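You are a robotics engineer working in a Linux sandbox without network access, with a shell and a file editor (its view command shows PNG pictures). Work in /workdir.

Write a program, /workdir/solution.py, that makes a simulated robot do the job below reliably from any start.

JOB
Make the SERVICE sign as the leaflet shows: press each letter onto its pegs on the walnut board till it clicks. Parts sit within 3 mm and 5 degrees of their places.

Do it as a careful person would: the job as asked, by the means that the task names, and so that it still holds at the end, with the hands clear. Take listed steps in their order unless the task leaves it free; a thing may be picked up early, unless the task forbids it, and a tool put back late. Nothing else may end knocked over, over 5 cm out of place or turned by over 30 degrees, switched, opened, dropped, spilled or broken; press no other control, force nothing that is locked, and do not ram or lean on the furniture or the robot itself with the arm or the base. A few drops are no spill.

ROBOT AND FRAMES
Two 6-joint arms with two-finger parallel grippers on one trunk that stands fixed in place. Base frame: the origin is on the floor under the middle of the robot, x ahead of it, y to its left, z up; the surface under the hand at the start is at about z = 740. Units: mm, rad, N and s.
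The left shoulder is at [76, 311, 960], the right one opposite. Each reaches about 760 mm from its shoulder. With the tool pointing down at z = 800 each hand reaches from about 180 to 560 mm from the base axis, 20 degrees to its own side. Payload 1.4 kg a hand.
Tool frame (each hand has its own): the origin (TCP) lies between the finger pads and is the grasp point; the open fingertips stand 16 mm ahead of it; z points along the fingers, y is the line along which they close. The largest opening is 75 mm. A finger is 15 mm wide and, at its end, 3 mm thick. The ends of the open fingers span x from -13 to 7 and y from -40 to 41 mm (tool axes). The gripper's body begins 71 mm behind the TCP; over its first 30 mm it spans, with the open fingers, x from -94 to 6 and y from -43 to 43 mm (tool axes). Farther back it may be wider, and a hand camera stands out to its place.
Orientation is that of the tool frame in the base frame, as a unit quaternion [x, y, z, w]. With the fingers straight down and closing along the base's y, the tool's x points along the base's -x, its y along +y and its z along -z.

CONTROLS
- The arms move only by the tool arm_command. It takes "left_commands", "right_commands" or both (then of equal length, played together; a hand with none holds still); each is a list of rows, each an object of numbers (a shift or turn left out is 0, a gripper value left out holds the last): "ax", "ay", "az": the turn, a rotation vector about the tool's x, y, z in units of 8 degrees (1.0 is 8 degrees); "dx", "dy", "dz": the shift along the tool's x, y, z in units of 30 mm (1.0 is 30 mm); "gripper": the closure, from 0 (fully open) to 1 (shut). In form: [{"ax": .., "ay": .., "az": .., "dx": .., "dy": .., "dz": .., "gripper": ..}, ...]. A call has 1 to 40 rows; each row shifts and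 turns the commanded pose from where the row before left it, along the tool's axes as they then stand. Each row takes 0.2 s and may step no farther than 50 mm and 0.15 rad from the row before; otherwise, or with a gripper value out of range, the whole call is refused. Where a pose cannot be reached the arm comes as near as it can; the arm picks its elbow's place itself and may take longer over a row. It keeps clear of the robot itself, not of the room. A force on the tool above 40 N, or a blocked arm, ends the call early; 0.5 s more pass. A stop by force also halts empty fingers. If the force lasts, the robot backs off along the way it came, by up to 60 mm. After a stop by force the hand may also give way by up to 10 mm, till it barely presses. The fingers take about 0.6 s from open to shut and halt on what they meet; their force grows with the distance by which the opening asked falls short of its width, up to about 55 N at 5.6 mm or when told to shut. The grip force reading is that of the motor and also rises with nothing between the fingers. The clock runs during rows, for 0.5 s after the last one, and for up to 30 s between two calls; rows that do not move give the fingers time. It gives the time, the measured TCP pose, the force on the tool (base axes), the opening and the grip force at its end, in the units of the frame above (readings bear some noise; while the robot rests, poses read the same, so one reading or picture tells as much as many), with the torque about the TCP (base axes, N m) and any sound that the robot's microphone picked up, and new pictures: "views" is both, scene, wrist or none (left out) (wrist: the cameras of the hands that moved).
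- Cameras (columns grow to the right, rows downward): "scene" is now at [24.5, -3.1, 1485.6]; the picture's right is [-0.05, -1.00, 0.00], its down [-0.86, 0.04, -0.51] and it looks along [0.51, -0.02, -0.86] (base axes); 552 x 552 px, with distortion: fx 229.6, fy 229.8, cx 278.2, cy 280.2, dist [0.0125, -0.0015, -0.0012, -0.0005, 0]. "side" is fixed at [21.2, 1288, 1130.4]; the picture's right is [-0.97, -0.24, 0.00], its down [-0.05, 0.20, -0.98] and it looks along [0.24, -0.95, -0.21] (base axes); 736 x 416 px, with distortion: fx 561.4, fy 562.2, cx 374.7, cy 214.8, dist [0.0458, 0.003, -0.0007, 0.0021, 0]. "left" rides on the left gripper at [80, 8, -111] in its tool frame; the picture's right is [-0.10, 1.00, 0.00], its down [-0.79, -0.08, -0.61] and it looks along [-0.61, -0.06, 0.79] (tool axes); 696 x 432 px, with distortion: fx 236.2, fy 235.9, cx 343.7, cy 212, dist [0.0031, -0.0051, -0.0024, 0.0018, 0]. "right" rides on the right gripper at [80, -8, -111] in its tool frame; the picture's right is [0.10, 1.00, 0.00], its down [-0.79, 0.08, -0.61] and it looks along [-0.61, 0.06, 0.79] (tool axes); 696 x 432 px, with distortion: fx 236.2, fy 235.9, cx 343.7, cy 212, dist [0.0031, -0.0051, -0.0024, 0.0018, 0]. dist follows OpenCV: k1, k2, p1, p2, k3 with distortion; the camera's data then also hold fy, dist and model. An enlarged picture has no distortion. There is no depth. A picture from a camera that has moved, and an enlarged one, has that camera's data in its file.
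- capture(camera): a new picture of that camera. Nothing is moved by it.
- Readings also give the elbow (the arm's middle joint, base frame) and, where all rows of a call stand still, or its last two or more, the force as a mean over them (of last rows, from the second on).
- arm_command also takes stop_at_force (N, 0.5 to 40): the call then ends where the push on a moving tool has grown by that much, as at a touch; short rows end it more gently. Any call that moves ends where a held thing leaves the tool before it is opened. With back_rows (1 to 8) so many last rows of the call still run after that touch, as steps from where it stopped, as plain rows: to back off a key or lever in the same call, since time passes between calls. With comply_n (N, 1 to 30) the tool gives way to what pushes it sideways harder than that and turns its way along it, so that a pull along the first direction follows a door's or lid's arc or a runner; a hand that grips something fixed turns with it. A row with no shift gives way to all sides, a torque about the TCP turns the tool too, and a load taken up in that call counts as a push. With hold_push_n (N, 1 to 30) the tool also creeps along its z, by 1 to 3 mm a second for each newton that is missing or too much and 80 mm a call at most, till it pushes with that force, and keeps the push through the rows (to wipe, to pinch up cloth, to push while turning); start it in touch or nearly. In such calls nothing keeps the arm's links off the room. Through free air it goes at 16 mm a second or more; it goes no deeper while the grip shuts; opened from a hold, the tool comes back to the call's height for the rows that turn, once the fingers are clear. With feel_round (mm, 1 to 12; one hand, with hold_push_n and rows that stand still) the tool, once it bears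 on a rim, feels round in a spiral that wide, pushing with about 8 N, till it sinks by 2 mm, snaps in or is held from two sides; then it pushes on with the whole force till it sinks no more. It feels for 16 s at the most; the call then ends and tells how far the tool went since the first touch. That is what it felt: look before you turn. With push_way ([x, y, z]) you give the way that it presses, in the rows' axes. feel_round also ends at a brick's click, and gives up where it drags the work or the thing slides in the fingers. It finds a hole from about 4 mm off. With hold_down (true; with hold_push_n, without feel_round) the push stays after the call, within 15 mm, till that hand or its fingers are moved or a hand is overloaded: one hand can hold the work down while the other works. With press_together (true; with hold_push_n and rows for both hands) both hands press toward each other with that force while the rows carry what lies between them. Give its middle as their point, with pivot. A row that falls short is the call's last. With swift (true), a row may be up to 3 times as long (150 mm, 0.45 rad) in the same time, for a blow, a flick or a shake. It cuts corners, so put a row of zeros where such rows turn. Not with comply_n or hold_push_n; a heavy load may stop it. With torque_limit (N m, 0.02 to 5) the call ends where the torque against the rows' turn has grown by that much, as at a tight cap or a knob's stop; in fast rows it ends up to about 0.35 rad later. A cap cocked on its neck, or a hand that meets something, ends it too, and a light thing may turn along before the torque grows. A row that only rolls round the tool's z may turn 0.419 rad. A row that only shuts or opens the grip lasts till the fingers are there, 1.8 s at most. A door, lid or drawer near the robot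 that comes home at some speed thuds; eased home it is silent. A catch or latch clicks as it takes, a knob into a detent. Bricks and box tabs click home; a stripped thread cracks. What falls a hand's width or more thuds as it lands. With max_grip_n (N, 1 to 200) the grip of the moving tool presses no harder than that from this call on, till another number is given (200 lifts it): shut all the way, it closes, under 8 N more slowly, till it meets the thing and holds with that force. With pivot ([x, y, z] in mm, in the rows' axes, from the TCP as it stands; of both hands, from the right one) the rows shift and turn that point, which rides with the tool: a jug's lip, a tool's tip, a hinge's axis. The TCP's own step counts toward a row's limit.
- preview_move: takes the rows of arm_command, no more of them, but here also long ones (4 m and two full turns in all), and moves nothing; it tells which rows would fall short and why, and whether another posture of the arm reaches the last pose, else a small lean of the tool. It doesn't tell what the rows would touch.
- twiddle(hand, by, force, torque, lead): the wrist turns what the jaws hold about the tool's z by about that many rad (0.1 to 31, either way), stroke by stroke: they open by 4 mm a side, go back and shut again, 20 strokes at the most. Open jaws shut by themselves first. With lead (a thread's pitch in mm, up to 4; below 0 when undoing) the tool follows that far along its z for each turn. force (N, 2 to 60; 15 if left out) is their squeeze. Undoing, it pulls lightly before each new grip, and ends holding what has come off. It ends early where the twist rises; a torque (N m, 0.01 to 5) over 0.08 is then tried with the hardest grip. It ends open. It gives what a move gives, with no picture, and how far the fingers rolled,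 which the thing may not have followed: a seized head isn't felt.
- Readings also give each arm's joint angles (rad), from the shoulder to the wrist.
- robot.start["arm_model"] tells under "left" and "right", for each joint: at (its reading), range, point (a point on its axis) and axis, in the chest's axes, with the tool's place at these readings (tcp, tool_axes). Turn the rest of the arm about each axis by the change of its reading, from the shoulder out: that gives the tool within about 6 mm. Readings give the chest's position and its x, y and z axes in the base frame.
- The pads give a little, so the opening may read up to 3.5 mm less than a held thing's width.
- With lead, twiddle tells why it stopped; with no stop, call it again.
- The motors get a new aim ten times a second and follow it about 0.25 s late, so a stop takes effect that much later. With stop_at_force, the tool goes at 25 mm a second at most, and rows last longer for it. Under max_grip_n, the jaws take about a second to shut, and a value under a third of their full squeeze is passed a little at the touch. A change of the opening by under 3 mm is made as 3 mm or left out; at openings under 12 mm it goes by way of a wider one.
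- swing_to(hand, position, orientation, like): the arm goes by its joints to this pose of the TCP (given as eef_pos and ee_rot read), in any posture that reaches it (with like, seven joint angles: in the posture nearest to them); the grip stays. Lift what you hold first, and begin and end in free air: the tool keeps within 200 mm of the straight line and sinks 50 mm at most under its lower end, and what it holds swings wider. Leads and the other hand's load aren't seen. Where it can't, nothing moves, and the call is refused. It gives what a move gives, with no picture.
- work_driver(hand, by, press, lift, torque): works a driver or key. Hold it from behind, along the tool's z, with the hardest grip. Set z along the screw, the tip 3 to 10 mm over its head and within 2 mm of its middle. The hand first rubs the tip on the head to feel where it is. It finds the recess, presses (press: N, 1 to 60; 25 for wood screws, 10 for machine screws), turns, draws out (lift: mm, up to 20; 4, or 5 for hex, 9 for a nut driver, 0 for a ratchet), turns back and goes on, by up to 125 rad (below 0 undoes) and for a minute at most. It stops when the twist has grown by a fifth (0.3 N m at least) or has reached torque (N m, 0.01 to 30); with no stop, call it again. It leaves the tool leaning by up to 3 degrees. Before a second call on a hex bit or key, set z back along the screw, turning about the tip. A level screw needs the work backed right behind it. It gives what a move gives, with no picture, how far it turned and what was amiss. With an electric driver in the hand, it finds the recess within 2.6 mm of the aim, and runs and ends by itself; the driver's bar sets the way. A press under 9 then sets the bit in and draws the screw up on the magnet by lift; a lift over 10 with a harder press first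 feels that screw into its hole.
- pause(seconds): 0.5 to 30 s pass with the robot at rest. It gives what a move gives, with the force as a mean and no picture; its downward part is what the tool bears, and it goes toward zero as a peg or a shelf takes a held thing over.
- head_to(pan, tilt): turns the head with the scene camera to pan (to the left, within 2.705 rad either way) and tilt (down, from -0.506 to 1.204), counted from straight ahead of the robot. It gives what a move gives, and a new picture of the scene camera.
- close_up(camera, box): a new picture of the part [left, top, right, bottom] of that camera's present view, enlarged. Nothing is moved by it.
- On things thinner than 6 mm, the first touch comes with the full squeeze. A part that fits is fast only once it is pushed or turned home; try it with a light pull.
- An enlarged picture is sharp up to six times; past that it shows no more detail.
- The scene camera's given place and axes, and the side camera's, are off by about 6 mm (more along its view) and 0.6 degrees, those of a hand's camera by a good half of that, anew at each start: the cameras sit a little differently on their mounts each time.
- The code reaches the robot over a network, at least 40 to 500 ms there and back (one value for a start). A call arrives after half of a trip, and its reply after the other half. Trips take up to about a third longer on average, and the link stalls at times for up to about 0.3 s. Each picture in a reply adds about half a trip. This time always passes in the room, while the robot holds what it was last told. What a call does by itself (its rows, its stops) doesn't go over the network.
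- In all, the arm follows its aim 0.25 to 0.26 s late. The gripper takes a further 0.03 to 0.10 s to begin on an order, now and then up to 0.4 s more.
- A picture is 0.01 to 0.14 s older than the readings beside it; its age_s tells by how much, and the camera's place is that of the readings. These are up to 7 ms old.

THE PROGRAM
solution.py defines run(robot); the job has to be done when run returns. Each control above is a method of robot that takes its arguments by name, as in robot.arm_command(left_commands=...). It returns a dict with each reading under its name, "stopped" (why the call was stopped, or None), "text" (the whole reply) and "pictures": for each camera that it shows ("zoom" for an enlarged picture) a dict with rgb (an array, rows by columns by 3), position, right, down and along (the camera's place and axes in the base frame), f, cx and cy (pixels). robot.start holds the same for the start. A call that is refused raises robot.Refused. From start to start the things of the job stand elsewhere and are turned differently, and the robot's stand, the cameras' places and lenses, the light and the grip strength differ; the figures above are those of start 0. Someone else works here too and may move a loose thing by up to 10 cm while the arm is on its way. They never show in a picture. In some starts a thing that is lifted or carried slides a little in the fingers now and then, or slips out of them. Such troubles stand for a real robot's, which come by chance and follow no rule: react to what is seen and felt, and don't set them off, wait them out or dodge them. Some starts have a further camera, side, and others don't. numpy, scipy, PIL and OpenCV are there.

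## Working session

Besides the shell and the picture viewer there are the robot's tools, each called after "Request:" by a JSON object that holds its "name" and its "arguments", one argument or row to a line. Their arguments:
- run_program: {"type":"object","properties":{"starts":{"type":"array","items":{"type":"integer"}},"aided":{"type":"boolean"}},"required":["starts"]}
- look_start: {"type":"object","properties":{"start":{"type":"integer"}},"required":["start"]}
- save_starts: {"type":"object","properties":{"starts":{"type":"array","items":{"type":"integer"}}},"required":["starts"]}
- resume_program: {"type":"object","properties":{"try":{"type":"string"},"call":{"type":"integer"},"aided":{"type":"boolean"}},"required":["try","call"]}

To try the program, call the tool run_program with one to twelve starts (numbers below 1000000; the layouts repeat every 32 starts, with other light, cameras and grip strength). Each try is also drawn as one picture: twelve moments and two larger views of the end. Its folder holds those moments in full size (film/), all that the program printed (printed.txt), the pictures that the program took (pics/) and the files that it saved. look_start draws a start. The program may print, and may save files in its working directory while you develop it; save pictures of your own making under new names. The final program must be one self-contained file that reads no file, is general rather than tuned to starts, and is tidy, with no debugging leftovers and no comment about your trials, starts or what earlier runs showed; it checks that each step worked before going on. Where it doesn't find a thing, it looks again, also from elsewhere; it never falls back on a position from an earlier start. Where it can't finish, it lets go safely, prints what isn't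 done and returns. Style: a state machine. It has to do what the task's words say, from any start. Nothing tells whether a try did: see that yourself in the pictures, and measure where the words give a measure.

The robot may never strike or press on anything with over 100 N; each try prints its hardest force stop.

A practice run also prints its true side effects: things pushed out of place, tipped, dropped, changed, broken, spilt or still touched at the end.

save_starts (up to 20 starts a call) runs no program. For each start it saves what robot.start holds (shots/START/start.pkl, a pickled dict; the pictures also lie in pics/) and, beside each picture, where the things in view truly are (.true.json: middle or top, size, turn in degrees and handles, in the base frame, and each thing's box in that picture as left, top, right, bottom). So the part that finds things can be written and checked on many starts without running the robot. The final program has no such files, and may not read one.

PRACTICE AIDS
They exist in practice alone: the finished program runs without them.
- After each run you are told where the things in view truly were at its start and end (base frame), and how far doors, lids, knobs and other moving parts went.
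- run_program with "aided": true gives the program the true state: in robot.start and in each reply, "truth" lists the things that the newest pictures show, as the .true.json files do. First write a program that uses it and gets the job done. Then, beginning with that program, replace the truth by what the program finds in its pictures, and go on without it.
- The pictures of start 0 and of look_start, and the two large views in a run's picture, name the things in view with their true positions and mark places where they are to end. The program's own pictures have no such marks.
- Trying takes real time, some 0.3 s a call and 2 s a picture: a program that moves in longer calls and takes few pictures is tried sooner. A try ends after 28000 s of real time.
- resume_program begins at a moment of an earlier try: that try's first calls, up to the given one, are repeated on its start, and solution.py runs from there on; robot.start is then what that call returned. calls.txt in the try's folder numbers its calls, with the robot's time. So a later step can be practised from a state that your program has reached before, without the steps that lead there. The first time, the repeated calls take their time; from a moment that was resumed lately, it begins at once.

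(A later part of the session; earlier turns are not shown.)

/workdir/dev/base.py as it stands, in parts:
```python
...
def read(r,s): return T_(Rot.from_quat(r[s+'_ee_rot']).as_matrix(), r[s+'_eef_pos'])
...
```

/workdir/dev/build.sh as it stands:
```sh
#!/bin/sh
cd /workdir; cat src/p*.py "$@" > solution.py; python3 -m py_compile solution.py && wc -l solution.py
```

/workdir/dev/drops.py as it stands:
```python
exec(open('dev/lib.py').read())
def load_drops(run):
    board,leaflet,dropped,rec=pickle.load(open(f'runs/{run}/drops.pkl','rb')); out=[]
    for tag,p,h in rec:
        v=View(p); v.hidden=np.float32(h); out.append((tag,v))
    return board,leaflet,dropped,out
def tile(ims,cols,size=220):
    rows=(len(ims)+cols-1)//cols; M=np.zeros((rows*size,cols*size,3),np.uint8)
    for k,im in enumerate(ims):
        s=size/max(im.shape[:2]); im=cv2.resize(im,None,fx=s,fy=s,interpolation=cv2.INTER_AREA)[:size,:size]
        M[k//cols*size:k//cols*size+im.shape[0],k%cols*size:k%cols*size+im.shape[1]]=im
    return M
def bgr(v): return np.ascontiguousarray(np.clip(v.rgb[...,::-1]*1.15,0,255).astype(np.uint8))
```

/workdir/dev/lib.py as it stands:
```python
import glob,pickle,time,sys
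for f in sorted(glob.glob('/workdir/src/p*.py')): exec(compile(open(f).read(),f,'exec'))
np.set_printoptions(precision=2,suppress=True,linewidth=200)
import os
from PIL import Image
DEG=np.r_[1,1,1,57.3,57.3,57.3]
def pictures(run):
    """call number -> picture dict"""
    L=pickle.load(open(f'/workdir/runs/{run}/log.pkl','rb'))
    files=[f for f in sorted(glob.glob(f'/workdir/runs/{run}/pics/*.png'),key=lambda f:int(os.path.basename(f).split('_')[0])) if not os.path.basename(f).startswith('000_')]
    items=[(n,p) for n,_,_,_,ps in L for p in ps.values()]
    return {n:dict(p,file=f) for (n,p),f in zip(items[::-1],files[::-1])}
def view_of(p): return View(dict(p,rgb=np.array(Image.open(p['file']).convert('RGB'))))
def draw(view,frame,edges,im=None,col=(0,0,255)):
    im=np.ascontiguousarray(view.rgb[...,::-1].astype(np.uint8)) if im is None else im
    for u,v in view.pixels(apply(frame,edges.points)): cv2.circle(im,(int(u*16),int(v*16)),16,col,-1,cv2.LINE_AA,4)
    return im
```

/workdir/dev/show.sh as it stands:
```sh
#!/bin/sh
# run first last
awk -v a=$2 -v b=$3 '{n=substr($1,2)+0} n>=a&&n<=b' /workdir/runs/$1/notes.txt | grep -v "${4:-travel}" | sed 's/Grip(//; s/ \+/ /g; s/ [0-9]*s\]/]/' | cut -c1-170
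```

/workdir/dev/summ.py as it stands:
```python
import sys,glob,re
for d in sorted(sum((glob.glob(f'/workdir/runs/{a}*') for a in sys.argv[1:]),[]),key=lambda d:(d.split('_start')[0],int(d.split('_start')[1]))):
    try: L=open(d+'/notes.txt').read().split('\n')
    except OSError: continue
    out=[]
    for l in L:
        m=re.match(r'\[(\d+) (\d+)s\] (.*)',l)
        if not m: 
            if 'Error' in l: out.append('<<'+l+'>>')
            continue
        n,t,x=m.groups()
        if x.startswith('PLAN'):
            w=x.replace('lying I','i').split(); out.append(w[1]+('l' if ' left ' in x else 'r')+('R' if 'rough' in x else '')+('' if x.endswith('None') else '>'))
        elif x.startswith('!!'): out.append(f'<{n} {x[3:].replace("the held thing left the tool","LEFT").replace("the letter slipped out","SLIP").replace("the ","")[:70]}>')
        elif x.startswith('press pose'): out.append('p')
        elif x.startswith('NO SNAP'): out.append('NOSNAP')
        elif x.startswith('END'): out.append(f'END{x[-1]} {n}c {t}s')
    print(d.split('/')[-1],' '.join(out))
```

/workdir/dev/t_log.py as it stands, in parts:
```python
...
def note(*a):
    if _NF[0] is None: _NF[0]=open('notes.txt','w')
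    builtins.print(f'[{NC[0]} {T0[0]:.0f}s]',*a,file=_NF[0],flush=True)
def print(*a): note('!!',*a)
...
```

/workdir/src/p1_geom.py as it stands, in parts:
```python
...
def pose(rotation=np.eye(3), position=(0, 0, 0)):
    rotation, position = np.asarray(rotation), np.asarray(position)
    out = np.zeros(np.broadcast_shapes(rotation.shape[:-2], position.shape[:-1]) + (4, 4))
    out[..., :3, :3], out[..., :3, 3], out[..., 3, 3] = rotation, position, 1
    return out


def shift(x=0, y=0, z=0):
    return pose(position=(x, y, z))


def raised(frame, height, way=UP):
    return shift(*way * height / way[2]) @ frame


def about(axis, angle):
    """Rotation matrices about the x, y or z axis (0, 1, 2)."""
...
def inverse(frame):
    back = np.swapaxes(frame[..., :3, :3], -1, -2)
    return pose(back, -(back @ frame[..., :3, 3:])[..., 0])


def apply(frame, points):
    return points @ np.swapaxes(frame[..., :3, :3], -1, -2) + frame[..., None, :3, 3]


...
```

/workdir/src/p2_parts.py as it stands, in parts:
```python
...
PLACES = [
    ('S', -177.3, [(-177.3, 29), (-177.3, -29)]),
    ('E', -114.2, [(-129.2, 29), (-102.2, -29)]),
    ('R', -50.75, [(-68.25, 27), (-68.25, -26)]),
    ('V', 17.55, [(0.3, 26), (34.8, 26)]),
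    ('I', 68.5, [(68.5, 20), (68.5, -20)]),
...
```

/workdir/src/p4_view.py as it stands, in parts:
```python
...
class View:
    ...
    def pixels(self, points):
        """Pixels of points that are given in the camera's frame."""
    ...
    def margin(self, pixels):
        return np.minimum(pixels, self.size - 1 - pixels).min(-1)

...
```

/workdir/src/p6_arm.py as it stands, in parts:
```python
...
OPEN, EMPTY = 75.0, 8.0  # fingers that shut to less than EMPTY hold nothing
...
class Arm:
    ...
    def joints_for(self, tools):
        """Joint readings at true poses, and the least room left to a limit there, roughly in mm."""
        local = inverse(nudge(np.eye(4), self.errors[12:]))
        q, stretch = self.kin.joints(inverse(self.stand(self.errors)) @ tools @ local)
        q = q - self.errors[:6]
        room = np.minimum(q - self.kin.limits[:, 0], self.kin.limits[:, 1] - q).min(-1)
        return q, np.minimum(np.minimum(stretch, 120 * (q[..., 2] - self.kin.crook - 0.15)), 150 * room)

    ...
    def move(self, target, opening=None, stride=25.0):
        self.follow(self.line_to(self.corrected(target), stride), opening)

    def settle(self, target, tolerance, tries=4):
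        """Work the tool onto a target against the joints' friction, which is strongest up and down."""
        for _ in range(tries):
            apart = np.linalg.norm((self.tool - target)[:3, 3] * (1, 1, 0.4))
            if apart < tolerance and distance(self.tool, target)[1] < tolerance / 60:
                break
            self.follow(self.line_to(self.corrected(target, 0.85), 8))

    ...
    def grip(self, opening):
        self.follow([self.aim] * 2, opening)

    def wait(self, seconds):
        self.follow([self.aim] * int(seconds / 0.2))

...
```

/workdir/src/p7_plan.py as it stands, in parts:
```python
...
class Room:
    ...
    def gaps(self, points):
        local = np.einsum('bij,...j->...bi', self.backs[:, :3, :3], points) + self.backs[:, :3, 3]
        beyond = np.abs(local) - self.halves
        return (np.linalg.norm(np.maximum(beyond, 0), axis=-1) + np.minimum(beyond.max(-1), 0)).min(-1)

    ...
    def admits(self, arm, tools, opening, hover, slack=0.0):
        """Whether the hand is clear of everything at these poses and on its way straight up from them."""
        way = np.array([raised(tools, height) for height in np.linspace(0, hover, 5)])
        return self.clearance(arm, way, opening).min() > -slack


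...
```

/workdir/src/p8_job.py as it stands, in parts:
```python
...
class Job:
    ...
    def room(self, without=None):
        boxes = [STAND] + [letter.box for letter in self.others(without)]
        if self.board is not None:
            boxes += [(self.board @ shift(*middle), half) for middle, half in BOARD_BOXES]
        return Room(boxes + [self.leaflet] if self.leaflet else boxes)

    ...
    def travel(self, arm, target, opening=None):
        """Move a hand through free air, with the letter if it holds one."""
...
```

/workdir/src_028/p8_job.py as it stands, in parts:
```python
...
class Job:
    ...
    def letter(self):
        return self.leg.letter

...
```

```bash
cd /workdir; cat > /tmp/b.py <<'E'
exec(open('dev/drops.py').read()); import json
d=json.load(open('shots/8/pics/000_scene.true.json')); d=d if isinstance(d,list) else d['things']
for t in d: print(t['name'],t['centre'],t['yaw'])
b,l,dd,V=load_drops('031_start8'); print(dd)
ims=[]
for t,v in V:
    if t=='head':
        px=v.pixels(apply(inverse(v.pose),np.array([[668,-124,759.]])))[0]
        if v.margin(px)>50 and v.focal[0]>400: im=bgr(v); x,y=px.astype(int); ims.append(im[max(y-70,0):y+70,max(x-70,0):x+70])
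cv2.imwrite('/tmp/v.png',tile(ims,len(ims),400))
E
python3 /tmp/b.py; grep -n "R " runs/031_start8/notes.txt | head -20 | cut -c1-200
```

```text
letter s [553.0, 176.0, 749.0] 26.0
letter e [256.0, 104.0, 749.0] 68.0
letter r [607.0, -335.0, 749.0] -155.0
letter v [316.0, -527.0, 749.0] -177.0
letter i [284.0, -29.0, 747.0] 149.0
letter c [374.0, 317.0, 749.0] 157.0
letter e [535.0, -531.0, 749.0] -102.0
letter f [412.0, -442.0, 749.0] -96.0
letter l [565.0, 80.0, 749.0] -95.0
[('S', 'lean', array([ 379.  , -104.82,  740.  ])), ('E', 'stand', array([ 310., -240.,  740.])), ('V', 'lean', array([ 522.12, -280.89,  740.  ])), ('C', 'stand', array([520., 210., 740.]))]
65:[67 158s] PLAN R [ 626.85 -343.89  759.  ] 2.57 right Grip(x=-0.8, y=13, degrees=0, width=47.4, style='snug', gap=9.0) False -12 (array([ 310., -390.]), 158)
68:[70 171s] letter R 1.0 0.96 [ 0.88 -0.23  0.27  1.04 -0.17  0.18]
69:[72 173s] letter R 1.0 0.94 [-0.78 -0.32  2.55  0.08  0.27 -0.13]
76:[80 183s] DROP R stand [490. 240. 740.] 86 25
```

View /tmp/v.png

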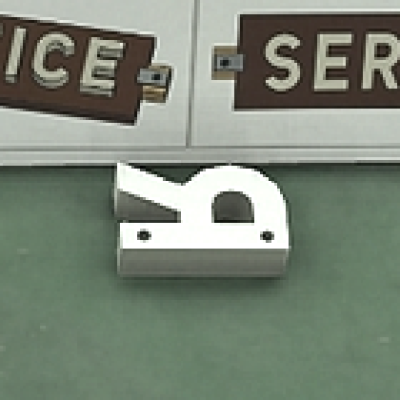

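Request:
{"name": "run_program", "arguments": {
  "starts": [1,2,3,5]
}}

```text
start 1: the program ran to its end; ended at 1187 s after 495 calls; force stops 0; side effects: none; picture: runs/039_start1/film.png
truly, at the start (base frame, mm): letter s middle [589.0, -81.0, 749.0], turned 102.0 degrees; letter e middle [352.0, 163.0, 749.0], turned -84.0 degrees; letter r middle [409.0, -602.0, 749.0], turned -110.0 degrees; letter v middle [579.0, -279.0, 749.0], turned -111.0 degrees; letter i middle [289.0, -118.0, 747.0], turned 108.0 degrees; letter c middle [518.0, 339.0, 749.0], turned -101.0 degrees; letter e middle [318.0, -209.0, 749.0], turned 100.0 degrees; letter f middle [412.0, -492.0, 749.0], turned -96.0 degrees; letter l middle [565.0, 30.0, 749.0], turned -95.0 degrees
truly, at the end (base frame, mm): letter s middle [248.0, 33.0, 749.0], turned 122.0 degrees; letter e middle [432.0, 34.0, 775.0], turned -96.0 degrees; letter r middle [520.0, -127.0, 760.0], turned -24.0 degrees; letter v middle [506.0, -366.0, 766.0], turned -26.0 degrees; letter i middle [289.0, -118.0, 747.0], turned 108.0 degrees; letter c middle [518.0, 339.0, 749.0], turned -101.0 degrees; letter e middle [318.0, -209.0, 749.0], turned 100.0 degrees; letter f middle [412.0, -492.0, 749.0], turned -96.0 degrees
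placed 0

start 2: the program ran to its end; ended at 436 s after 270 calls; force stops 0; side effects: none; picture: runs/039_start2/film.png
truly, at the start (base frame, mm): letter s middle [252.0, 208.0, 749.0], turned 173.0 degrees; letter e middle [317.0, 104.0, 749.0], turned 100.0 degrees; letter r middle [563.0, -269.0, 749.0], turned -59.0 degrees; letter v middle [681.0, -401.0, 749.0], turned 46.0 degrees; letter i middle [705.0, 225.0, 747.0], turned 105.0 degrees; letter c middle [518.0, 453.0, 749.0], turned 71.0 degrees; letter e middle [395.0, -430.0, 749.0], turned 40.0 degrees; letter f middle [412.0, -342.0, 749.0], turned -96.0 degrees; letter l middle [565.0, 180.0, 749.0], turned -95.0 degrees
truly, at the end (base frame, mm): letter s middle [344.0, -34.0, 763.0], turned 104.0 degrees; letter e middle [465.0, -115.0, 775.0], turned 89.0 degrees; letter r middle [540.0, -315.0, 749.0], turned -96.0 degrees; letter v middle [562.0, -477.0, 749.0], turned 136.0 degrees; letter i middle [705.0, 225.0, 747.0], turned 105.0 degrees; letter c middle [518.0, 453.0, 749.0], turned 71.0 degrees; letter e middle [395.0, -430.0, 749.0], turned 40.0 degrees; letter f middle [412.0, -342.0, 749.0], turned -96.0 degrees
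placed 3

start 3: the program ran to its end; ended at 275 s after 145 calls; force stops 0; side effects: none; picture: runs/039_start3/film.png
truly, at the start (base frame, mm): letter s middle [401.0, 382.0, 749.0], turned 34.0 degrees; letter e middle [547.0, 359.0, 749.0], turned -88.0 degrees; letter r middle [577.0, -278.0, 749.0], turned -80.0 degrees; letter v middle [602.0, -437.0, 749.0], turned -3.0 degrees; letter i middle [576.0, 58.0, 747.0], turned 41.0 degrees; letter c middle [312.0, 106.0, 749.0], turned 30.0 degrees; letter e middle [612.0, -196.0, 749.0], turned 98.0 degrees; letter f middle [462.0, -292.0, 749.0], turned -96.0 degrees; letter l middle [615.0, 230.0, 749.0], turned -95.0 degrees
truly, at the end (base frame, mm): letter s middle [455.0, 181.0, 775.0], turned 136.0 degrees; letter e middle [543.0, 417.0, 749.0], turned -85.0 degrees; letter r middle [577.0, -278.0, 749.0], turned -80.0 degrees; letter v middle [602.0, -437.0, 749.0], turned -3.0 degrees; letter i middle [576.0, 58.0, 747.0], turned 41.0 degrees; letter c middle [312.0, 106.0, 749.0], turned 30.0 degrees; letter e middle [612.0, -196.0, 749.0], turned 98.0 degrees
placed 1

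start 5: the program ran to its end; ended at 400 s after 244 calls; force stops 0; side effects: none; picture: runs/039_start5/film.png
truly, at the start (base frame, mm): letter s middle [327.0, 294.0, 749.0], turned 171.0 degrees; letter e middle [334.0, 142.0, 749.0], turned 2.0 degrees; letter r middle [650.0, -101.0, 749.0], turned 118.0 degrees; letter v middle [358.0, -544.0, 749.0], turned -67.0 degrees; letter i middle [549.0, 197.0, 747.0], turned 73.0 degrees; letter c middle [558.0, 310.0, 749.0], turned -25.0 degrees; letter e middle [606.0, -277.0, 749.0], turned -162.0 degrees; letter f middle [462.0, -442.0, 749.0], turned -96.0 degrees; letter l middle [615.0, 80.0, 749.0], turned -95.0 degrees
truly, at the end (base frame, mm): letter s middle [280.0, -184.0, 763.0], turned 91.0 degrees; letter e middle [497.0, -46.0, 771.0], turned -73.0 degrees; letter r middle [594.0, -288.0, 749.0], turned 103.0 degrees; letter v middle [358.0, -544.0, 749.0], turned -67.0 degrees; letter i middle [549.0, 197.0, 747.0], turned 73.0 degrees; letter c middle [558.0, 310.0, 749.0], turned -25.0 degrees; letter e middle [607.0, -347.0, 749.0], turned -167.0 degrees; letter f middle [462.0, -442.0, 749.0], turned -96.0 degrees
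placed 2
```

```bash
cd /workdir; python3 dev/summ.py 039 | cut -c1-900; grep -h "DROP" runs/039*/notes.txt
```

```text
039_start1 Sr> El Rr <63 approach: R is not where it was> Rr Vr backr backr END0 495c 1187s
039_start2 Sl El> Rr END3 270c 435s
039_start3 Sl <70 drag: no hand can get at E> <104 drag: no hand can get at E> <140 drag: no hand can get at E> END1 145c 274s
039_start5 Sl Er END2 244c 400s
[35 88s] DROP S stand [280.  60. 740.] 84 16
[53 132s] DROP E board [432.63  30.49 760.7 ] 5 0
[80 191s] DROP R lean [ 513.59 -120.25  760.7 ] 16 0
[108 239s] DROP V lean [ 513.35 -361.63  760.7 ] 6 0
[34 77s] DROP S lean [369.02 -20.38 760.7 ] 4 0
[53 107s] DROP E board [467.82 -87.94 760.7 ] 63 0
[74 148s] DROP R stand [ 550. -360.  740.] 84 25
[35 81s] DROP S board [467.92 183.37 760.7 ] 22 0
[34 78s] DROP S stand [ 340. -210.  740.] 86 25
[61 135s] DROP E board [503.11 -47.62 760.7 ] 10 0
```

```bash
cd /workdir; dev/show.sh 039_start2 74 300 'travel\|arch\|sink' | head -40; echo; dev/show.sh 039_start3 35 150 'travel\|arch\|sink' | head -30; echo;  dev/show.sh 039_start1 108 500 'travel\|arch\|sink' | head -70
```

```text
[74] DROP R stand [ 550. -360. 740.] 84 25
[82] letter V 0.99 0.98 [ 7.41 -0.13 1.07 0.03 -0.56 0.04]
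[82] DRAG V [ 689.46 -400.37 759. ] right [[-6. 30. -7.]] 35.0 [-56.53 -56.61 -0. ] 22.81957400014619
[84] letter V 0.98 0.98 [-0.16 -1.53 0.79 -0.13 0.06 0.03]
[100] drag [ 1.3 1.47 -2.58] [ 4. -0.1 -0.9]
[101] drag [-0.55 1.15 -2.21] [-0.8 0.1 0.8]
[102] drag [ 0.38 -0.14 -1.03] [-2. 1.1 1.6]
[103] drag [-1.38 -0.49 -1.24] [ 1.4 -0.5 0. ]
[104] drag [-1.38 1.04 -0.43] [ 2. -0.2 -0.4]
[105] drag [-0.28 -2. 0.49] [ 1.5 -0.2 -0.3]
[106] drag [1.13 1.03 0.91] [ 0.8 0.1 -0.5]
[107] drag [ 0.24 -0.55 -0.21] [ 1. -1.1 0. ]
[108] drag [ 0.19 0.66 -0.05] [ 1.4 -0.9 -1. ]
[109] drag [-0.78 -1.28 -0.57] [ 1.4 -0.1 0. ]
[115] survey [438.62 -19.9 760.7 ] [('lying I', [715.0, 224.0, 754.0]), ('C', [529.0, 453.0, 759.0]), ('L', [573.0, 179.0, 759.0]), ('R', [545.0, -316.0, 759.0]), ('V', [
[118] letter V 0.99 0.97 [ 3.71 -1.62 -0.07 0.3 0.03 -0.32]
[118] DRAG V [ 678.78 -413.47 759. ] right [[ 3. 22.5 -7. ]] 35.0 [-20.87 77.23 -0. ] 24.60711641021726
[120] letter V 0.94 0.98 [-0.27 -1. -0.28 0.21 0.19 0.07]
[131] drag [-0.94 -0.69 -3.91] [ 1.7 -0.4 0. ]
[132] drag [-1.12 -1.51 -2.63] [ 4.2 -1.4 -1.1]
[133] drag [-0.38 0.24 -0.17] [-0.3 -0.2 0.4]
[134] drag [-0.2 0.36 -0.61] [-1.7 -0.3 1.1]
[135] drag [0.83 0.92 1.49] [ 1.4 -0.4 -0.5]
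[136] drag [-1.17 -0.07 -1.4 ] [ 2.1 0. -0.1]
[137] drag [0.64 0.02 1.57] [ 3.1 0.2 -1.4]
[138] drag [ 1.3 0.09 -0.01] [ 1.2 -0.6 0.1]
[139] drag [-1.11 -0.08 -0.31] [ 1.4 0.7 -0.6]
[140] drag [-0.27 0.03 -0.62] [-0.4 0.4 0.4]
[146] survey [438.62 -19.9 760.7 ] [('C', [529.0, 453.0, 759.0]), ('lying I', [715.0, 224.0, 754.0]), ('V', [681.0, -402.0, 759.0]), ('R', [545.0, -316.0, 759.0]), ('L', 
[148] letter V 0.97 0.98 [ 3.68 -0.42 -0.52 -0.09 -0.39 -0.16]
[148] DRAG V [ 682.28 -399.89 759. ] right [[-4.5 24. -7. ]] 35.0 [-62.98 -49.33 -0. ] 24.63329771061376
[150] letter V 0.95 0.98 [ 0.14 -1.78 0.96 -0.06 0.01 -0.16]
[158] drag [ 0.32 0.75 -2.05] [ 1.6 -0.5 0.3]
[159] drag [-0.79 2.36 -3.78] [ 1.9 -0.8 -0.6]
[160] drag [-0.19 -0.79 -0.07] [ 3.6 0.5 -0.9]
[161] drag [-0.36 0.6 -0.75] [ 0.8 0.3 -0.7]
[162] drag [ 0.47 -0.07 0.82] [ 1.6 -0.8 -0.6]
[163] drag [-2.22 -1.65 -1.12] [-2.4 0.7 -0.8]
[164] drag [ 1.15 0.14 -0.28] [ 1.1 0.2 -0.3]
[165] drag [-0.13 0.23 0.69] [ 1.4 -0.1 0. ]

[35] DROP S board [467.92 183.37 760.7 ] 22 0
[43] letter E 1.0 0.9 [-3.37 1.94 0.52 0.87 0.14 0.02]
[43] DRAG E [557.59 358.55 759. ] left [[22.5 1.5 -7. ]] 19.999999999999993 [-7.59 61.45 -0. ] 74.77240851603938
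[45] letter E 0.97 0.9 [ 2.37 0.39 -0.19 0.18 0.01 -0.31]
[53] drag [-0.03 -1.42 -0.58] [-0.1 0.9 0.3]
[54] drag [ 0.03 -2.23 -0.96] [ 1.1 -0.4 2. ]
[55] drag [-0.58 -0.19 -2.17] [-2.2 -1.4 0.2]
[56] drag [-0.3 -0.99 -1.74] [ 1.6 0. -0.8]
[57] drag [-0.64 1.1 -0.1 ] [ 3.1 -0.1 0. ]
[58] drag [-1.16 -0.6 0.16] [-0.2 0. -0.2]
[59] drag [ 0.19 -0.24 1.34] [-1.1 -0.2 0.1]
[60] drag [0.85 0.02 2.17] [-1.9 0. -0.1]
[61] drag [1.5 0.54 2. ] [ 0.2 -0.2 0.5]
[62] drag [0.28 0.78 0.24] [-1.2 -1.1 0.9]
[68] survey [491.81 27.2 760.7 ] [('C', [322.0, 103.0, 759.0]), ('V', [613.0, -441.0, 759.0]), ('R', [587.0, -281.0, 759.0]), ('L', [625.0, 227.0, 759.0]), ('lying I', [5
[70] letter E 0.99 0.91 [-1.01 -2.66 -0.65 -1.17 0.2 0.18]
[70] !! drag: no hand can get at the E
[75] survey [491.81 27.2 760.7 ] [('C', [322.0, 103.0, 759.0]), ('V', [613.0, -441.0, 759.0]), ('L', [625.0, 227.0, 759.0]), ('R', [587.0, -281.0, 759.0]), ('lying I', [5
[77] letter E 1.0 0.9 [-0.7 1.33 0.58 0.11 0.23 -0.2 ]
[77] DRAG E [554.16 415. 759. ] left [[-27. 3. -7.]] 19.999999999999993 [ -4.16 -55. -0. ] 60.964032042839904
[79] letter E 1.0 0.9 [-1.52 -0.21 0.74 0.04 -0.04 0.26]
[87] drag [ 0.06 0.54 -0.32] [ 0.3 1.7 -0.7]
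[88] drag [ 0.02 1.34 -4.36] [ 0.9 1.5 -0.2]
[89] drag [-0.76 -0.36 -0.38] [ 2.6 0.2 -0.3]
[90] drag [0.12 0.85 1.25] [ 2. 1.7 -1.2]
[91] drag [1.4 0.05 0.71] [1.5 0.5 0.1]
[92] drag [0.6 0.42 0.57] [ 0.2 0.4 -0.2]
[93] drag [-0. -0.83 0.31] [ 2.5 0.6 -0.9]
[94] drag [-1.58 0.19 -0.87] [-0.1 0. -0.2]
[95] drag [-0.44 -0.11 -0.27] [-0.3 -0.6 0.4]

[108] DROP V lean [ 513.35 -361.63 760.7 ] 6 0
[119] survey [ 439.99 -167.53 760.7 ] [('C', [521.0, 340.0, 759.0]), ('lying I', [296.0, -117.0, 754.0]), ('L', [571.0, 34.0, 759.0]), ('back of S', [339.0, 89.0, 759.0])
[123] blobs [[520.0, -120.0], [516.0, -360.0], [150.0, 638.0], [150.0, -620.0], [438.0, -412.0], [438.0, 50.0], [616.0, 458.0]]
[123] tumbled E []
[123] tumbled R [np.float64(0.95), np.float64(0.95), np.float64(0.95)]
[123] GUESS R [ 528.2 -124.47 758.35] [0.4 0.01 0.92] None
[126] tumbled R [np.float64(0.89), np.float64(0.89), np.float64(0.89)]
[127] tilted letter R 0.95 0.9979345 [-0.05 -0.05 -0.11 0.01 0.05 -0. ]
[127] EXAMINED R [ 525.85 -122.43 759.49] [0.41 0.01 0.91] False
[127] tumbled V []
[127] tumbled E []
[127] tumbled V [np.float64(0.94), np.float64(0.94), np.float64(0.94)]
[127] GUESS V [ 516.06 -362.39 765.58] [0.43 0.01 0.9 ] None
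[130] tumbled V [np.float64(0.95), np.float64(0.95), np.float64(0.95)]
[131] tilted letter V 0.98 0.999912 [ 0.03 0.02 -0.09 -0.06 -0.04 -0.02]
[131] holes V [1.01 1. ]
[131] EXAMINED V [ 515.19 -363.95 764.76] [ 0.43 -0. 0.9 ] False
[131] tumbled E []
[131] tumbled E []
[131] tumbled E []
[131] tumbled E [np.float64(0.88), np.float64(0.88), np.float64(0.88)]
[131] GUESS E [439.64 36.17 771.13] [0. 0.17 0.99] None
[134] tumbled E [np.float64(0.97), np.float64(0.97)]
[135] letter E 1.0 0.84 [-0.04 -0.07 0.11 -0.07 -0.04 0.01]
[135] board 0.83 [ 0.2 -1.37 0.65 -0.53 -0.18 -0.02]
[135] holes E [0.99 1. 1.01 1. ]
[135] EXAMINED E [437.63 36.27 775.01] [0.01 0.16 0.99] False
[135] PLAN back of S [338.73 88.87 759. ] 1.87 right x=0.3, y=15, degrees=-32, width=46, style='snug', gap=9.0) True 56 None
[138] letter back of S 0.86 0.95 [-1.04 4.66 0.43 0.34 0.6 -0.15]
[141] letter back of S 0.85 0.91 [ 1.21 1.1 0.11 -0.03 0.13 -0.39]
[148] shut 45.1 57.6 [-0.09 -0.48 -1.66 0.08 0.21 0.1 ]
[150] TIP [288.11 182.77 794.38] [-0.59 0.59 -0.56] face [ 0.65 -0.66 -0.37] foot 766.874098097343 [ 47.11 73.45 56.24 49.41 -54.95 94.29]
[164] survey [ 439.99 -167.53 760.7 ] [('C', [521.0, 340.0, 759.0]), ('L', [571.0, 34.0, 759.0]), ('lying I', [296.0, -117.0, 754.0]), ('back of S', [235.0, 222.0, 759.0]
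[168] blobs [[520.0, -120.0], [516.0, -360.0], [150.0, -618.0], [150.0, 638.0], [438.0, -412.0], [438.0, 50.0], [614.0, 458.0]]
[168] tumbled E []
[168] tumbled R [np.float64(0.95), np.float64(0.95), np.float64(0.95)]
[168] GUESS R [ 528.09 -124.45 758.51] [0.4 0.01 0.92] None
[171] tumbled R [np.float64(0.88), np.float64(0.88), np.float64(0.88)]
[172] tilted letter R 0.96 0.99768 [-0.01 -0.14 -0.13 0.01 0.01 -0.01]
[172] EXAMINED R [ 526.66 -122.12 759.83] [0.4 0. 0.91] False
[172] tumbled V []
[172] tumbled E []
[172] tumbled V [np.float64(0.95), np.float64(0.95), np.float64(0.95)]
[172] GUESS V [ 516.67 -362.85 764.7 ] [0.43 0.01 0.9 ] None
[175] tumbled V [np.float64(0.94), np.float64(0.94), np.float64(0.94)]
[176] tilted letter V 0.97 0.99998575 [ 0.01 0.02 -0.08 -0.03 -0.02 0. ]
[176] holes V [1.01 1. ]
[176] EXAMINED V [ 513.59 -364.5 765.04] [0.43 0. 0.9 ] False
[176] tumbled E []
[176] tumbled E []
[176] tumbled E []
[176] tumbled E [np.float64(0.88), np.float64(0.88), np.float64(0.88)]
[176] GUESS E [439.5 36.16 771.36] [0. 0.17 0.99] None
[179] tumbled E [np.float64(0.96), np.float64(0.96), np.float64(0.96)]
[180] letter E 0.99 0.83 [ 0.04 0.02 0.13 -0.08 -0.02 -0.01]
[180] board 0.84 [ 0.2 -0.59 -0.03 -0.01 -0.1 -0.07]
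[180] holes E [1. 0.99 1. 1. ]
[180] EXAMINED E [437.52 36.39 775.24] [0.01 0.16 0.99] False
[180] PLAN back of S [235.11 222.03 759. ] 1.87 right x=-0.3, y=-15, degrees=-32, width=46, style='snug', gap=9.0) True 56 None
[184] letter back of S 0.86 0.95 [ 3.25 7.38 1.37 0.44 -0.21 -0.16]
[187] letter back of S 0.86 0.91 [ 1.37 0.71 0.21 0.03 0.06 -0.26]
[193] shut 45.1 57.7 [-0.17 -0.2 -1.08 -0.07 0.09 0.06]
[195] TIP [283.93 195.19 794.38] [-0.59 0.59 -0.56] face [ 0.66 -0.66 -0.37] foot 744.751607275859 [ 48.38 74.55 53.7 48.75 -54.84 96.62]
[213] survey [ 439.99 -167.53 760.7 ] [('C', [521.0, 340.0, 759.0]), ('S', [290.0, 174.0, 759.0]), ('lying I', [296.0, -117.0, 754.0]), ('L', [571.0, 34.0, 759.0]), ('F',
[217] blobs [[520.0, -120.0], [516.0, -358.0], [150.0, -620.0], [150.0, 638.0], [438.0, -412.0], [436.0, 50.0], [614.0, 458.0]]
[217] tumbled E []
[217] tumbled R [np.float64(0.95), np.float64(0.95), np.float64(0.95)]
[217] GUESS R [ 528.16 -124.46 758.41] [0.4 0.01 0.92] None
[221] tumbled R [np.float64(0.9), np.float64(0.9), np.float64(0.9)]
[222] tilted letter R 0.96 0.9975929 [-0.02 -0.04 -0.13 0.02 -0.01 -0.02]
```

```bash
cd /workdir; dev/show.sh 039_start1 217 500 'travel\|arch\|sink\|  drag\|tumbled\|tilted\|holes\|GUESS\|blobs' | head -30
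```

```text
[222] EXAMINED R [ 526.83 -122.98 759.29] [0.4 0. 0.91] False
[226] EXAMINED V [ 514.22 -363.79 764.83] [ 0.43 -0. 0.9 ] False
[230] letter E 1.0 0.84 [ 0.02 0.02 0.13 -0.06 0.02 -0.02]
[230] board 0.88 [-0.09 -0.07 0.3 -0.01 0.03 -0.02]
[230] EXAMINED E [437.61 36.35 775.14] [0.01 0.16 0.99] False
[232] letter S 0.99 0.98 [ 2.74 -1.87 0.69 -0.38 -0.28 0.6 ]
[232] DRAG S [289.13 176.81 759. ] left [[ 8.89 -39.35 -7. ]] 0.0 [-39.13 -56.81 -0. ] 128.0954424759881
[234] letter S 1.0 0.98 [ 0.2 -0.26 -0.39 0.14 -0.01 0.1 ]
[260] survey [ 439.99 -167.53 760.7 ] [('C', [521.0, 340.0, 759.0]), ('S', [257.0, 119.0, 759.0]), ('lying I', [296.0, -117.0, 754.0]), ('L', [571.0, 34.0, 759.0]), ('F',
[268] EXAMINED R [ 526.64 -122.67 759.01] [0.4 0.01 0.92] False
[272] EXAMINED V [ 514.81 -362.99 765.8 ] [ 0.43 -0. 0.9 ] False
[276] letter E 1.0 0.82 [-0.11 -0.05 0.03 0.23 0.3 0.08]
[276] board 0.96 [ 0.76 -0.61 0.75 -0.32 -0.06 0.1 ]
[276] EXAMINED E [437.8 36.46 774.55] [0.01 0.15 0.99] False
[278] letter S 0.99 0.98 [ 2.42 0.06 0.1 -0.1 0.03 0.32]
[278] DRAG S [254.85 119.59 759. ] left [[ -0.6 -16.12 -7. ]] 0.0 [55.15 30.41 -0. ] 129.10271079790192
[280] letter S 1.0 0.98 [-0.43 -0.34 -0.23 0.07 0.05 -0.01]
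[303] survey [ 439.99 -167.53 760.7 ] [('C', [521.0, 340.0, 759.0]), ('S', [314.0, 145.0, 759.0]), ('lying I', [296.0, -117.0, 754.0]), ('L', [571.0, 34.0, 759.0]), ('F',
[311] EXAMINED R [ 526.86 -122.91 759.27] [0.4 0.01 0.92] False
[315] EXAMINED V [ 514.35 -363.62 764.82] [ 0.43 -0. 0.9 ] False
[319] letter E 1.0 0.83 [-0.07 -0.02 0.06 0.21 0.3 0.07]
[319] board 0.96 [ 0.37 -0.06 0.86 -0.08 -0.04 0.03]
[319] EXAMINED E [437.81 36.47 774.58] [0.01 0.15 0.99] False
[321] letter S 1.0 0.98 [ 1.9 -1.52 -0.4 -0.12 0.2 0.45]
[321] DRAG S [312.85 147.11 759. ] left [[ -1.86 -12.54 -7. ]] 0.0 [-62.85 -27.11 -0. ] 151.49126376697885
[323] letter S 1.0 0.98 [ 0.48 0.61 -0.48 0. -0.07 -0.09]
[347] survey [ 439.99 -167.53 760.7 ] [('C', [521.0, 340.0, 759.0]), ('S', [257.0, 115.0, 759.0]), ('lying I', [296.0, -117.0, 754.0]), ('L', [571.0, 34.0, 759.0]), ('F',
[355] EXAMINED R [ 526.54 -122.9 759.09] [0.4 0.01 0.92] False
[359] EXAMINED V [ 514.12 -364.03 764.86] [0.43 0. 0.9 ] False
[363] letter E 1.0 0.84 [-0.1 -0.05 0.1 -0.09 0.06 -0.01]
```

```bash
cd /workdir; cat > dev/t_drop2.py <<'E'
class JOB(Job):
    """drop the current letter in an odd way, once for each place"""
    PLACES_=[0,1,2,3,4,5,6]; MODES=['stand','flip','lean','board']
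    def __init__(s,robot):
        super().__init__(robot); s.todo=set(s.PLACES_); s.rng=np.random.default_rng(int(robot.start['left_eef_pos'][0]*10)+1)
    def align(s): return s.drop if s.place in s.todo else super().align()
    def drop(s):
        s.todo.discard(s.place)
        arm,rng=s.arm,s.rng; mode=s.MODES[rng.integers(len(s.MODES))]; room=s.room(s.letter); sh=s.letter.shape
        if s.letter.name=='C' and mode in('stand','flip'): mode='lean'
        for k in range(6000):
            if k==3000: mode='lean'
            if mode=='lean': p=apply(s.board,np.array([[rng.uniform(-200,200),rng.choice([-1,1])*rng.uniform(66,80),0]]))[0]; tilt=rng.uniform(0,0.3)
            elif mode=='board': p=apply(s.board,np.array([[np.clip(PLACES[s.place][1]+rng.uniform(-60,60),-200,200),rng.uniform(-40,40),0]]))[0]; tilt=rng.uniform(0,1.0)
            else:
                p=s.spots[rng.integers(len(s.spots))].copy(); tilt=rng.uniform(1.45,1.65) if mode=='stand' else rng.uniform(1.95,2.3)
                if room.gaps(p+(0,0,15))<75 or abs(p[1])>450 or p[0]>560 or p[0]<300: continue
            if any(np.linalg.norm((p-l.middle)[:2])<80 for l in s.letters if l is not s.letter): continue
            F=pose(about(2,rng.uniform(0,6.3))@about(0,tilt)@about(2,rng.integers(4)*np.pi/2+rng.normal()*0.15),p)@shift(z=9.5)
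            F=raised(F,p[2]+8-apply(F,sh.corners)[:,2].min()+(6 if mode in('lean','board') else -4))
            T=F@inverse(arm.held)
            for up in (0,8,16,25):
                pts=apply(raised(F,up),sh.solid)
                if arm.joints_for(np.array([raised(T,up),raised(T,up+70)]))[1].min()>12 and room.admits(arm,raised(T,up),OPEN,70) and room.gaps(pts).min()>3: break
            else: continue
            T=raised(T,up); break
        else: return s.align
        note('DROP',s.letter.kind,mode,p,round(np.degrees(tilt)),up)
        s.travel(arm,raised(T,70)); arm.move(T,stride=12); arm.settle(T,2)
        arm.held=None; arm.grip(min(OPEN,arm.opening+30)); arm.wait(1); arm.move(raised(T,70)@shift(z=-10),stride=12)
        return s.recover
E
python3 - <<'E'
s=open('dev/summ.py').read()
s=s.replace("        elif x.startswith('press pose')","        elif x.startswith('DROP'): out.append('['+x.split()[2 if x.split()[1]!='lying' else 3].upper()+']')\n        elif x.startswith('DRAG'): out.append('drag')\n        elif x.startswith('TIP'): out.append('tip')\n        elif x.startswith('EXAMINED'): out.append('x')\n        elif x.startswith('press pose')")
s=s.replace("x.replace('lying I','i')","x.replace('lying I','i').replace('back of ','b')").replace("('R' if 'rough' in x else '')","('R' if 'rough' in x else 'P' if 'pinch' in x else '')")
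open('dev/summ.py','w').write(s)
E
dev/build.sh dev/t_log.py dev/t_drop2.py
```

```text
2157 solution.py
```

Request:
{"name": "run_program", "arguments": {
  "starts": [1,2,3,5]
}}

```text
start 1: the program ran to its end; ended at 1855 s after 985 calls; force stops 0; side effects: none; picture: runs/040_start1/film.png
truly, at the start (base frame, mm): letter s middle [589.0, -81.0, 749.0], turned 102.0 degrees; letter e middle [352.0, 163.0, 749.0], turned -84.0 degrees; letter r middle [409.0, -602.0, 749.0], turned -110.0 degrees; letter v middle [579.0, -279.0, 749.0], turned -111.0 degrees; letter i middle [289.0, -118.0, 747.0], turned 108.0 degrees; letter c middle [518.0, 339.0, 749.0], turned -101.0 degrees; letter e middle [318.0, -209.0, 749.0], turned 100.0 degrees; letter f middle [412.0, -492.0, 749.0], turned -96.0 degrees; letter l middle [565.0, 30.0, 749.0], turned -95.0 degrees
truly, at the end (base frame, mm): letter s middle [432.0, 7.0, 772.0], turned 90.0 degrees; letter e middle [432.0, -349.0, 772.0], turned -90.0 degrees; letter r middle [432.0, -119.0, 772.0], turned -90.0 degrees; letter v middle [432.0, -188.0, 772.0], turned -90.0 degrees; letter i middle [432.0, -239.0, 772.0], turned -90.0 degrees; letter c middle [432.0, -286.0, 772.0], turned -90.0 degrees; letter e middle [432.0, -56.0, 772.0], turned -90.0 degrees; letter f middle [412.0, -492.0, 749.0], turned -96.0 degrees
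placed 7

start 2: the program ran to its end; ended at 1330 s after 878 calls; force stops 0; side effects: none; picture: runs/040_start2/film.png
truly, at the start (base frame, mm): letter s middle [252.0, 208.0, 749.0], turned 173.0 degrees; letter e middle [317.0, 104.0, 749.0], turned 100.0 degrees; letter r middle [563.0, -269.0, 749.0], turned -59.0 degrees; letter v middle [681.0, -401.0, 749.0], turned 46.0 degrees; letter i middle [705.0, 225.0, 747.0], turned 105.0 degrees; letter c middle [518.0, 453.0, 749.0], turned 71.0 degrees; letter e middle [395.0, -430.0, 749.0], turned 40.0 degrees; letter f middle [412.0, -342.0, 749.0], turned -96.0 degrees; letter l middle [565.0, 180.0, 749.0], turned -95.0 degrees
truly, at the end (base frame, mm): letter s middle [432.0, 157.0, 772.0], turned -90.0 degrees; letter e middle [432.0, 94.0, 772.0], turned -90.0 degrees; letter r middle [432.0, 31.0, 772.0], turned -90.0 degrees; letter v middle [432.0, -38.0, 772.0], turned -90.0 degrees; letter i middle [432.0, -89.0, 772.0], turned 90.0 degrees; letter c middle [432.0, -137.0, 772.0], turned -90.0 degrees; letter e middle [432.0, -199.0, 772.0], turned -90.0 degrees; letter f middle [412.0, -342.0, 749.0], turned -96.0 degrees
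placed 7

start 3: the program ran to its end; ended at 1497 s after 897 calls; force stops 0; side effects: none; picture: runs/040_start3/film.png
truly, at the start (base frame, mm): letter s middle [401.0, 382.0, 749.0], turned 34.0 degrees; letter e middle [547.0, 359.0, 749.0], turned -88.0 degrees; letter r middle [577.0, -278.0, 749.0], turned -80.0 degrees; letter v middle [602.0, -437.0, 749.0], turned -3.0 degrees; letter i middle [576.0, 58.0, 747.0], turned 41.0 degrees; letter c middle [312.0, 106.0, 749.0], turned 30.0 degrees; letter e middle [612.0, -196.0, 749.0], turned 98.0 degrees; letter f middle [462.0, -292.0, 749.0], turned -96.0 degrees; letter l middle [615.0, 230.0, 749.0], turned -95.0 degrees
truly, at the end (base frame, mm): letter s middle [482.0, 207.0, 772.0], turned 90.0 degrees; letter e middle [482.0, 144.0, 772.0], turned -90.0 degrees; letter r middle [482.0, 81.0, 772.0], turned -90.0 degrees; letter v middle [482.0, 12.0, 772.0], turned -90.0 degrees; letter i middle [482.0, -39.0, 772.0], turned 90.0 degrees; letter c middle [482.0, -86.0, 772.0], turned -90.0 degrees; letter e middle [482.0, -149.0, 772.0], turned -90.0 degrees
placed 7

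start 5: the program ran to its end; ended at 1941 s after 1095 calls; force stops 0; side effects: none; picture: runs/040_start5/film.png
truly, at the start (base frame, mm): letter s middle [327.0, 294.0, 749.0], turned 171.0 degrees; letter e middle [334.0, 142.0, 749.0], turned 2.0 degrees; letter r middle [650.0, -101.0, 749.0], turned 118.0 degrees; letter v middle [358.0, -544.0, 749.0], turned -67.0 degrees; letter i middle [549.0, 197.0, 747.0], turned 73.0 degrees; letter c middle [558.0, 310.0, 749.0], turned -25.0 degrees; letter e middle [606.0, -277.0, 749.0], turned -162.0 degrees; letter f middle [462.0, -442.0, 749.0], turned -96.0 degrees; letter l middle [615.0, 80.0, 749.0], turned -95.0 degrees
truly, at the end (base frame, mm): letter s middle [482.0, 57.0, 772.0], turned 90.0 degrees; letter e middle [482.0, -6.0, 772.0], turned -90.0 degrees; letter r middle [482.0, -69.0, 772.0], turned -90.0 degrees; letter v middle [482.0, -138.0, 772.0], turned -90.0 degrees; letter i middle [482.0, -189.0, 772.0], turned -90.0 degrees; letter c middle [482.0, -236.0, 772.0], turned -90.0 degrees; letter e middle [482.0, -299.0, 772.0], turned -90.0 degrees; letter f middle [462.0, -442.0, 749.0], turned -96.0 degrees
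placed 7
```

```bash
cd /workdir; cp -r src src_040; python3 dev/summ.py 040 | cut -c1-1200
```

```text
040_start1 Sr> Sl <55 approach: S is not where it was> Sl [LEAN] x Sl p El [LEAN] Er> Er p Rr [LEAN] Rr> <265 grasp: fingers do not get down beside R> Rr> Rr p Vr [BOARD] x VrR x VrR> Vr x Vr p il> il> il Il> Ir [LEAN] ir> il> il Il> Ir p Cl> Cr [LEAN] x Cr> Cr p Er> Er [LEAN] x Er> Er p END7 985c 1855s
040_start2 Sl [LEAN] x Sl p El> El [LEAN] El> El p Rr [BOARD] x Rl p Vr> Vr [LEAN] x Vl p il> il Il [STAND] Il Il> Il il Il p Cl> Cr [LEAN] Cr> Cr p Er> Er [LEAN] x Er> Er p END7 878c 1330s
040_start3 Sl [LEAN] x Sl p El [BOARD] x El <142 grasp: left arm: SLIP> x El p Rr> Rl [LEAN] Rl> Rl p Vr> Vr [LEAN] x Vr p il> ir Ir [LEAN] x ir> ir Il p Cr [LEAN] x Cr p Er> <732 grasp: right arm: SLIP> Er> Er [BOARD] x Er> <814 grasp: right arm: SLIP> x Er> Er p END7 897c 1497s
040_start5 Sl [LEAN] x Sl p Er <103 approach: E is not where it was> El> El [BOARD] x Er> Er p Rr> Rr [LEAN] Rr p Vr [STAND] <402 search: V is not where it was> <422 search: V is not where it was> <460 search: V is not where it was> <472 search: V is not where it was> x VlP tip Vl> Vr <567 grasp: right arm: SLIP> Vr p il> il Il> Ir [LEAN] Ir Ir> Ir ir Ir p Cl> Cr [LEAN] x Cr> Cr p Er> Er [LEAN] Er> Er p END7 1095c 1941s
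```

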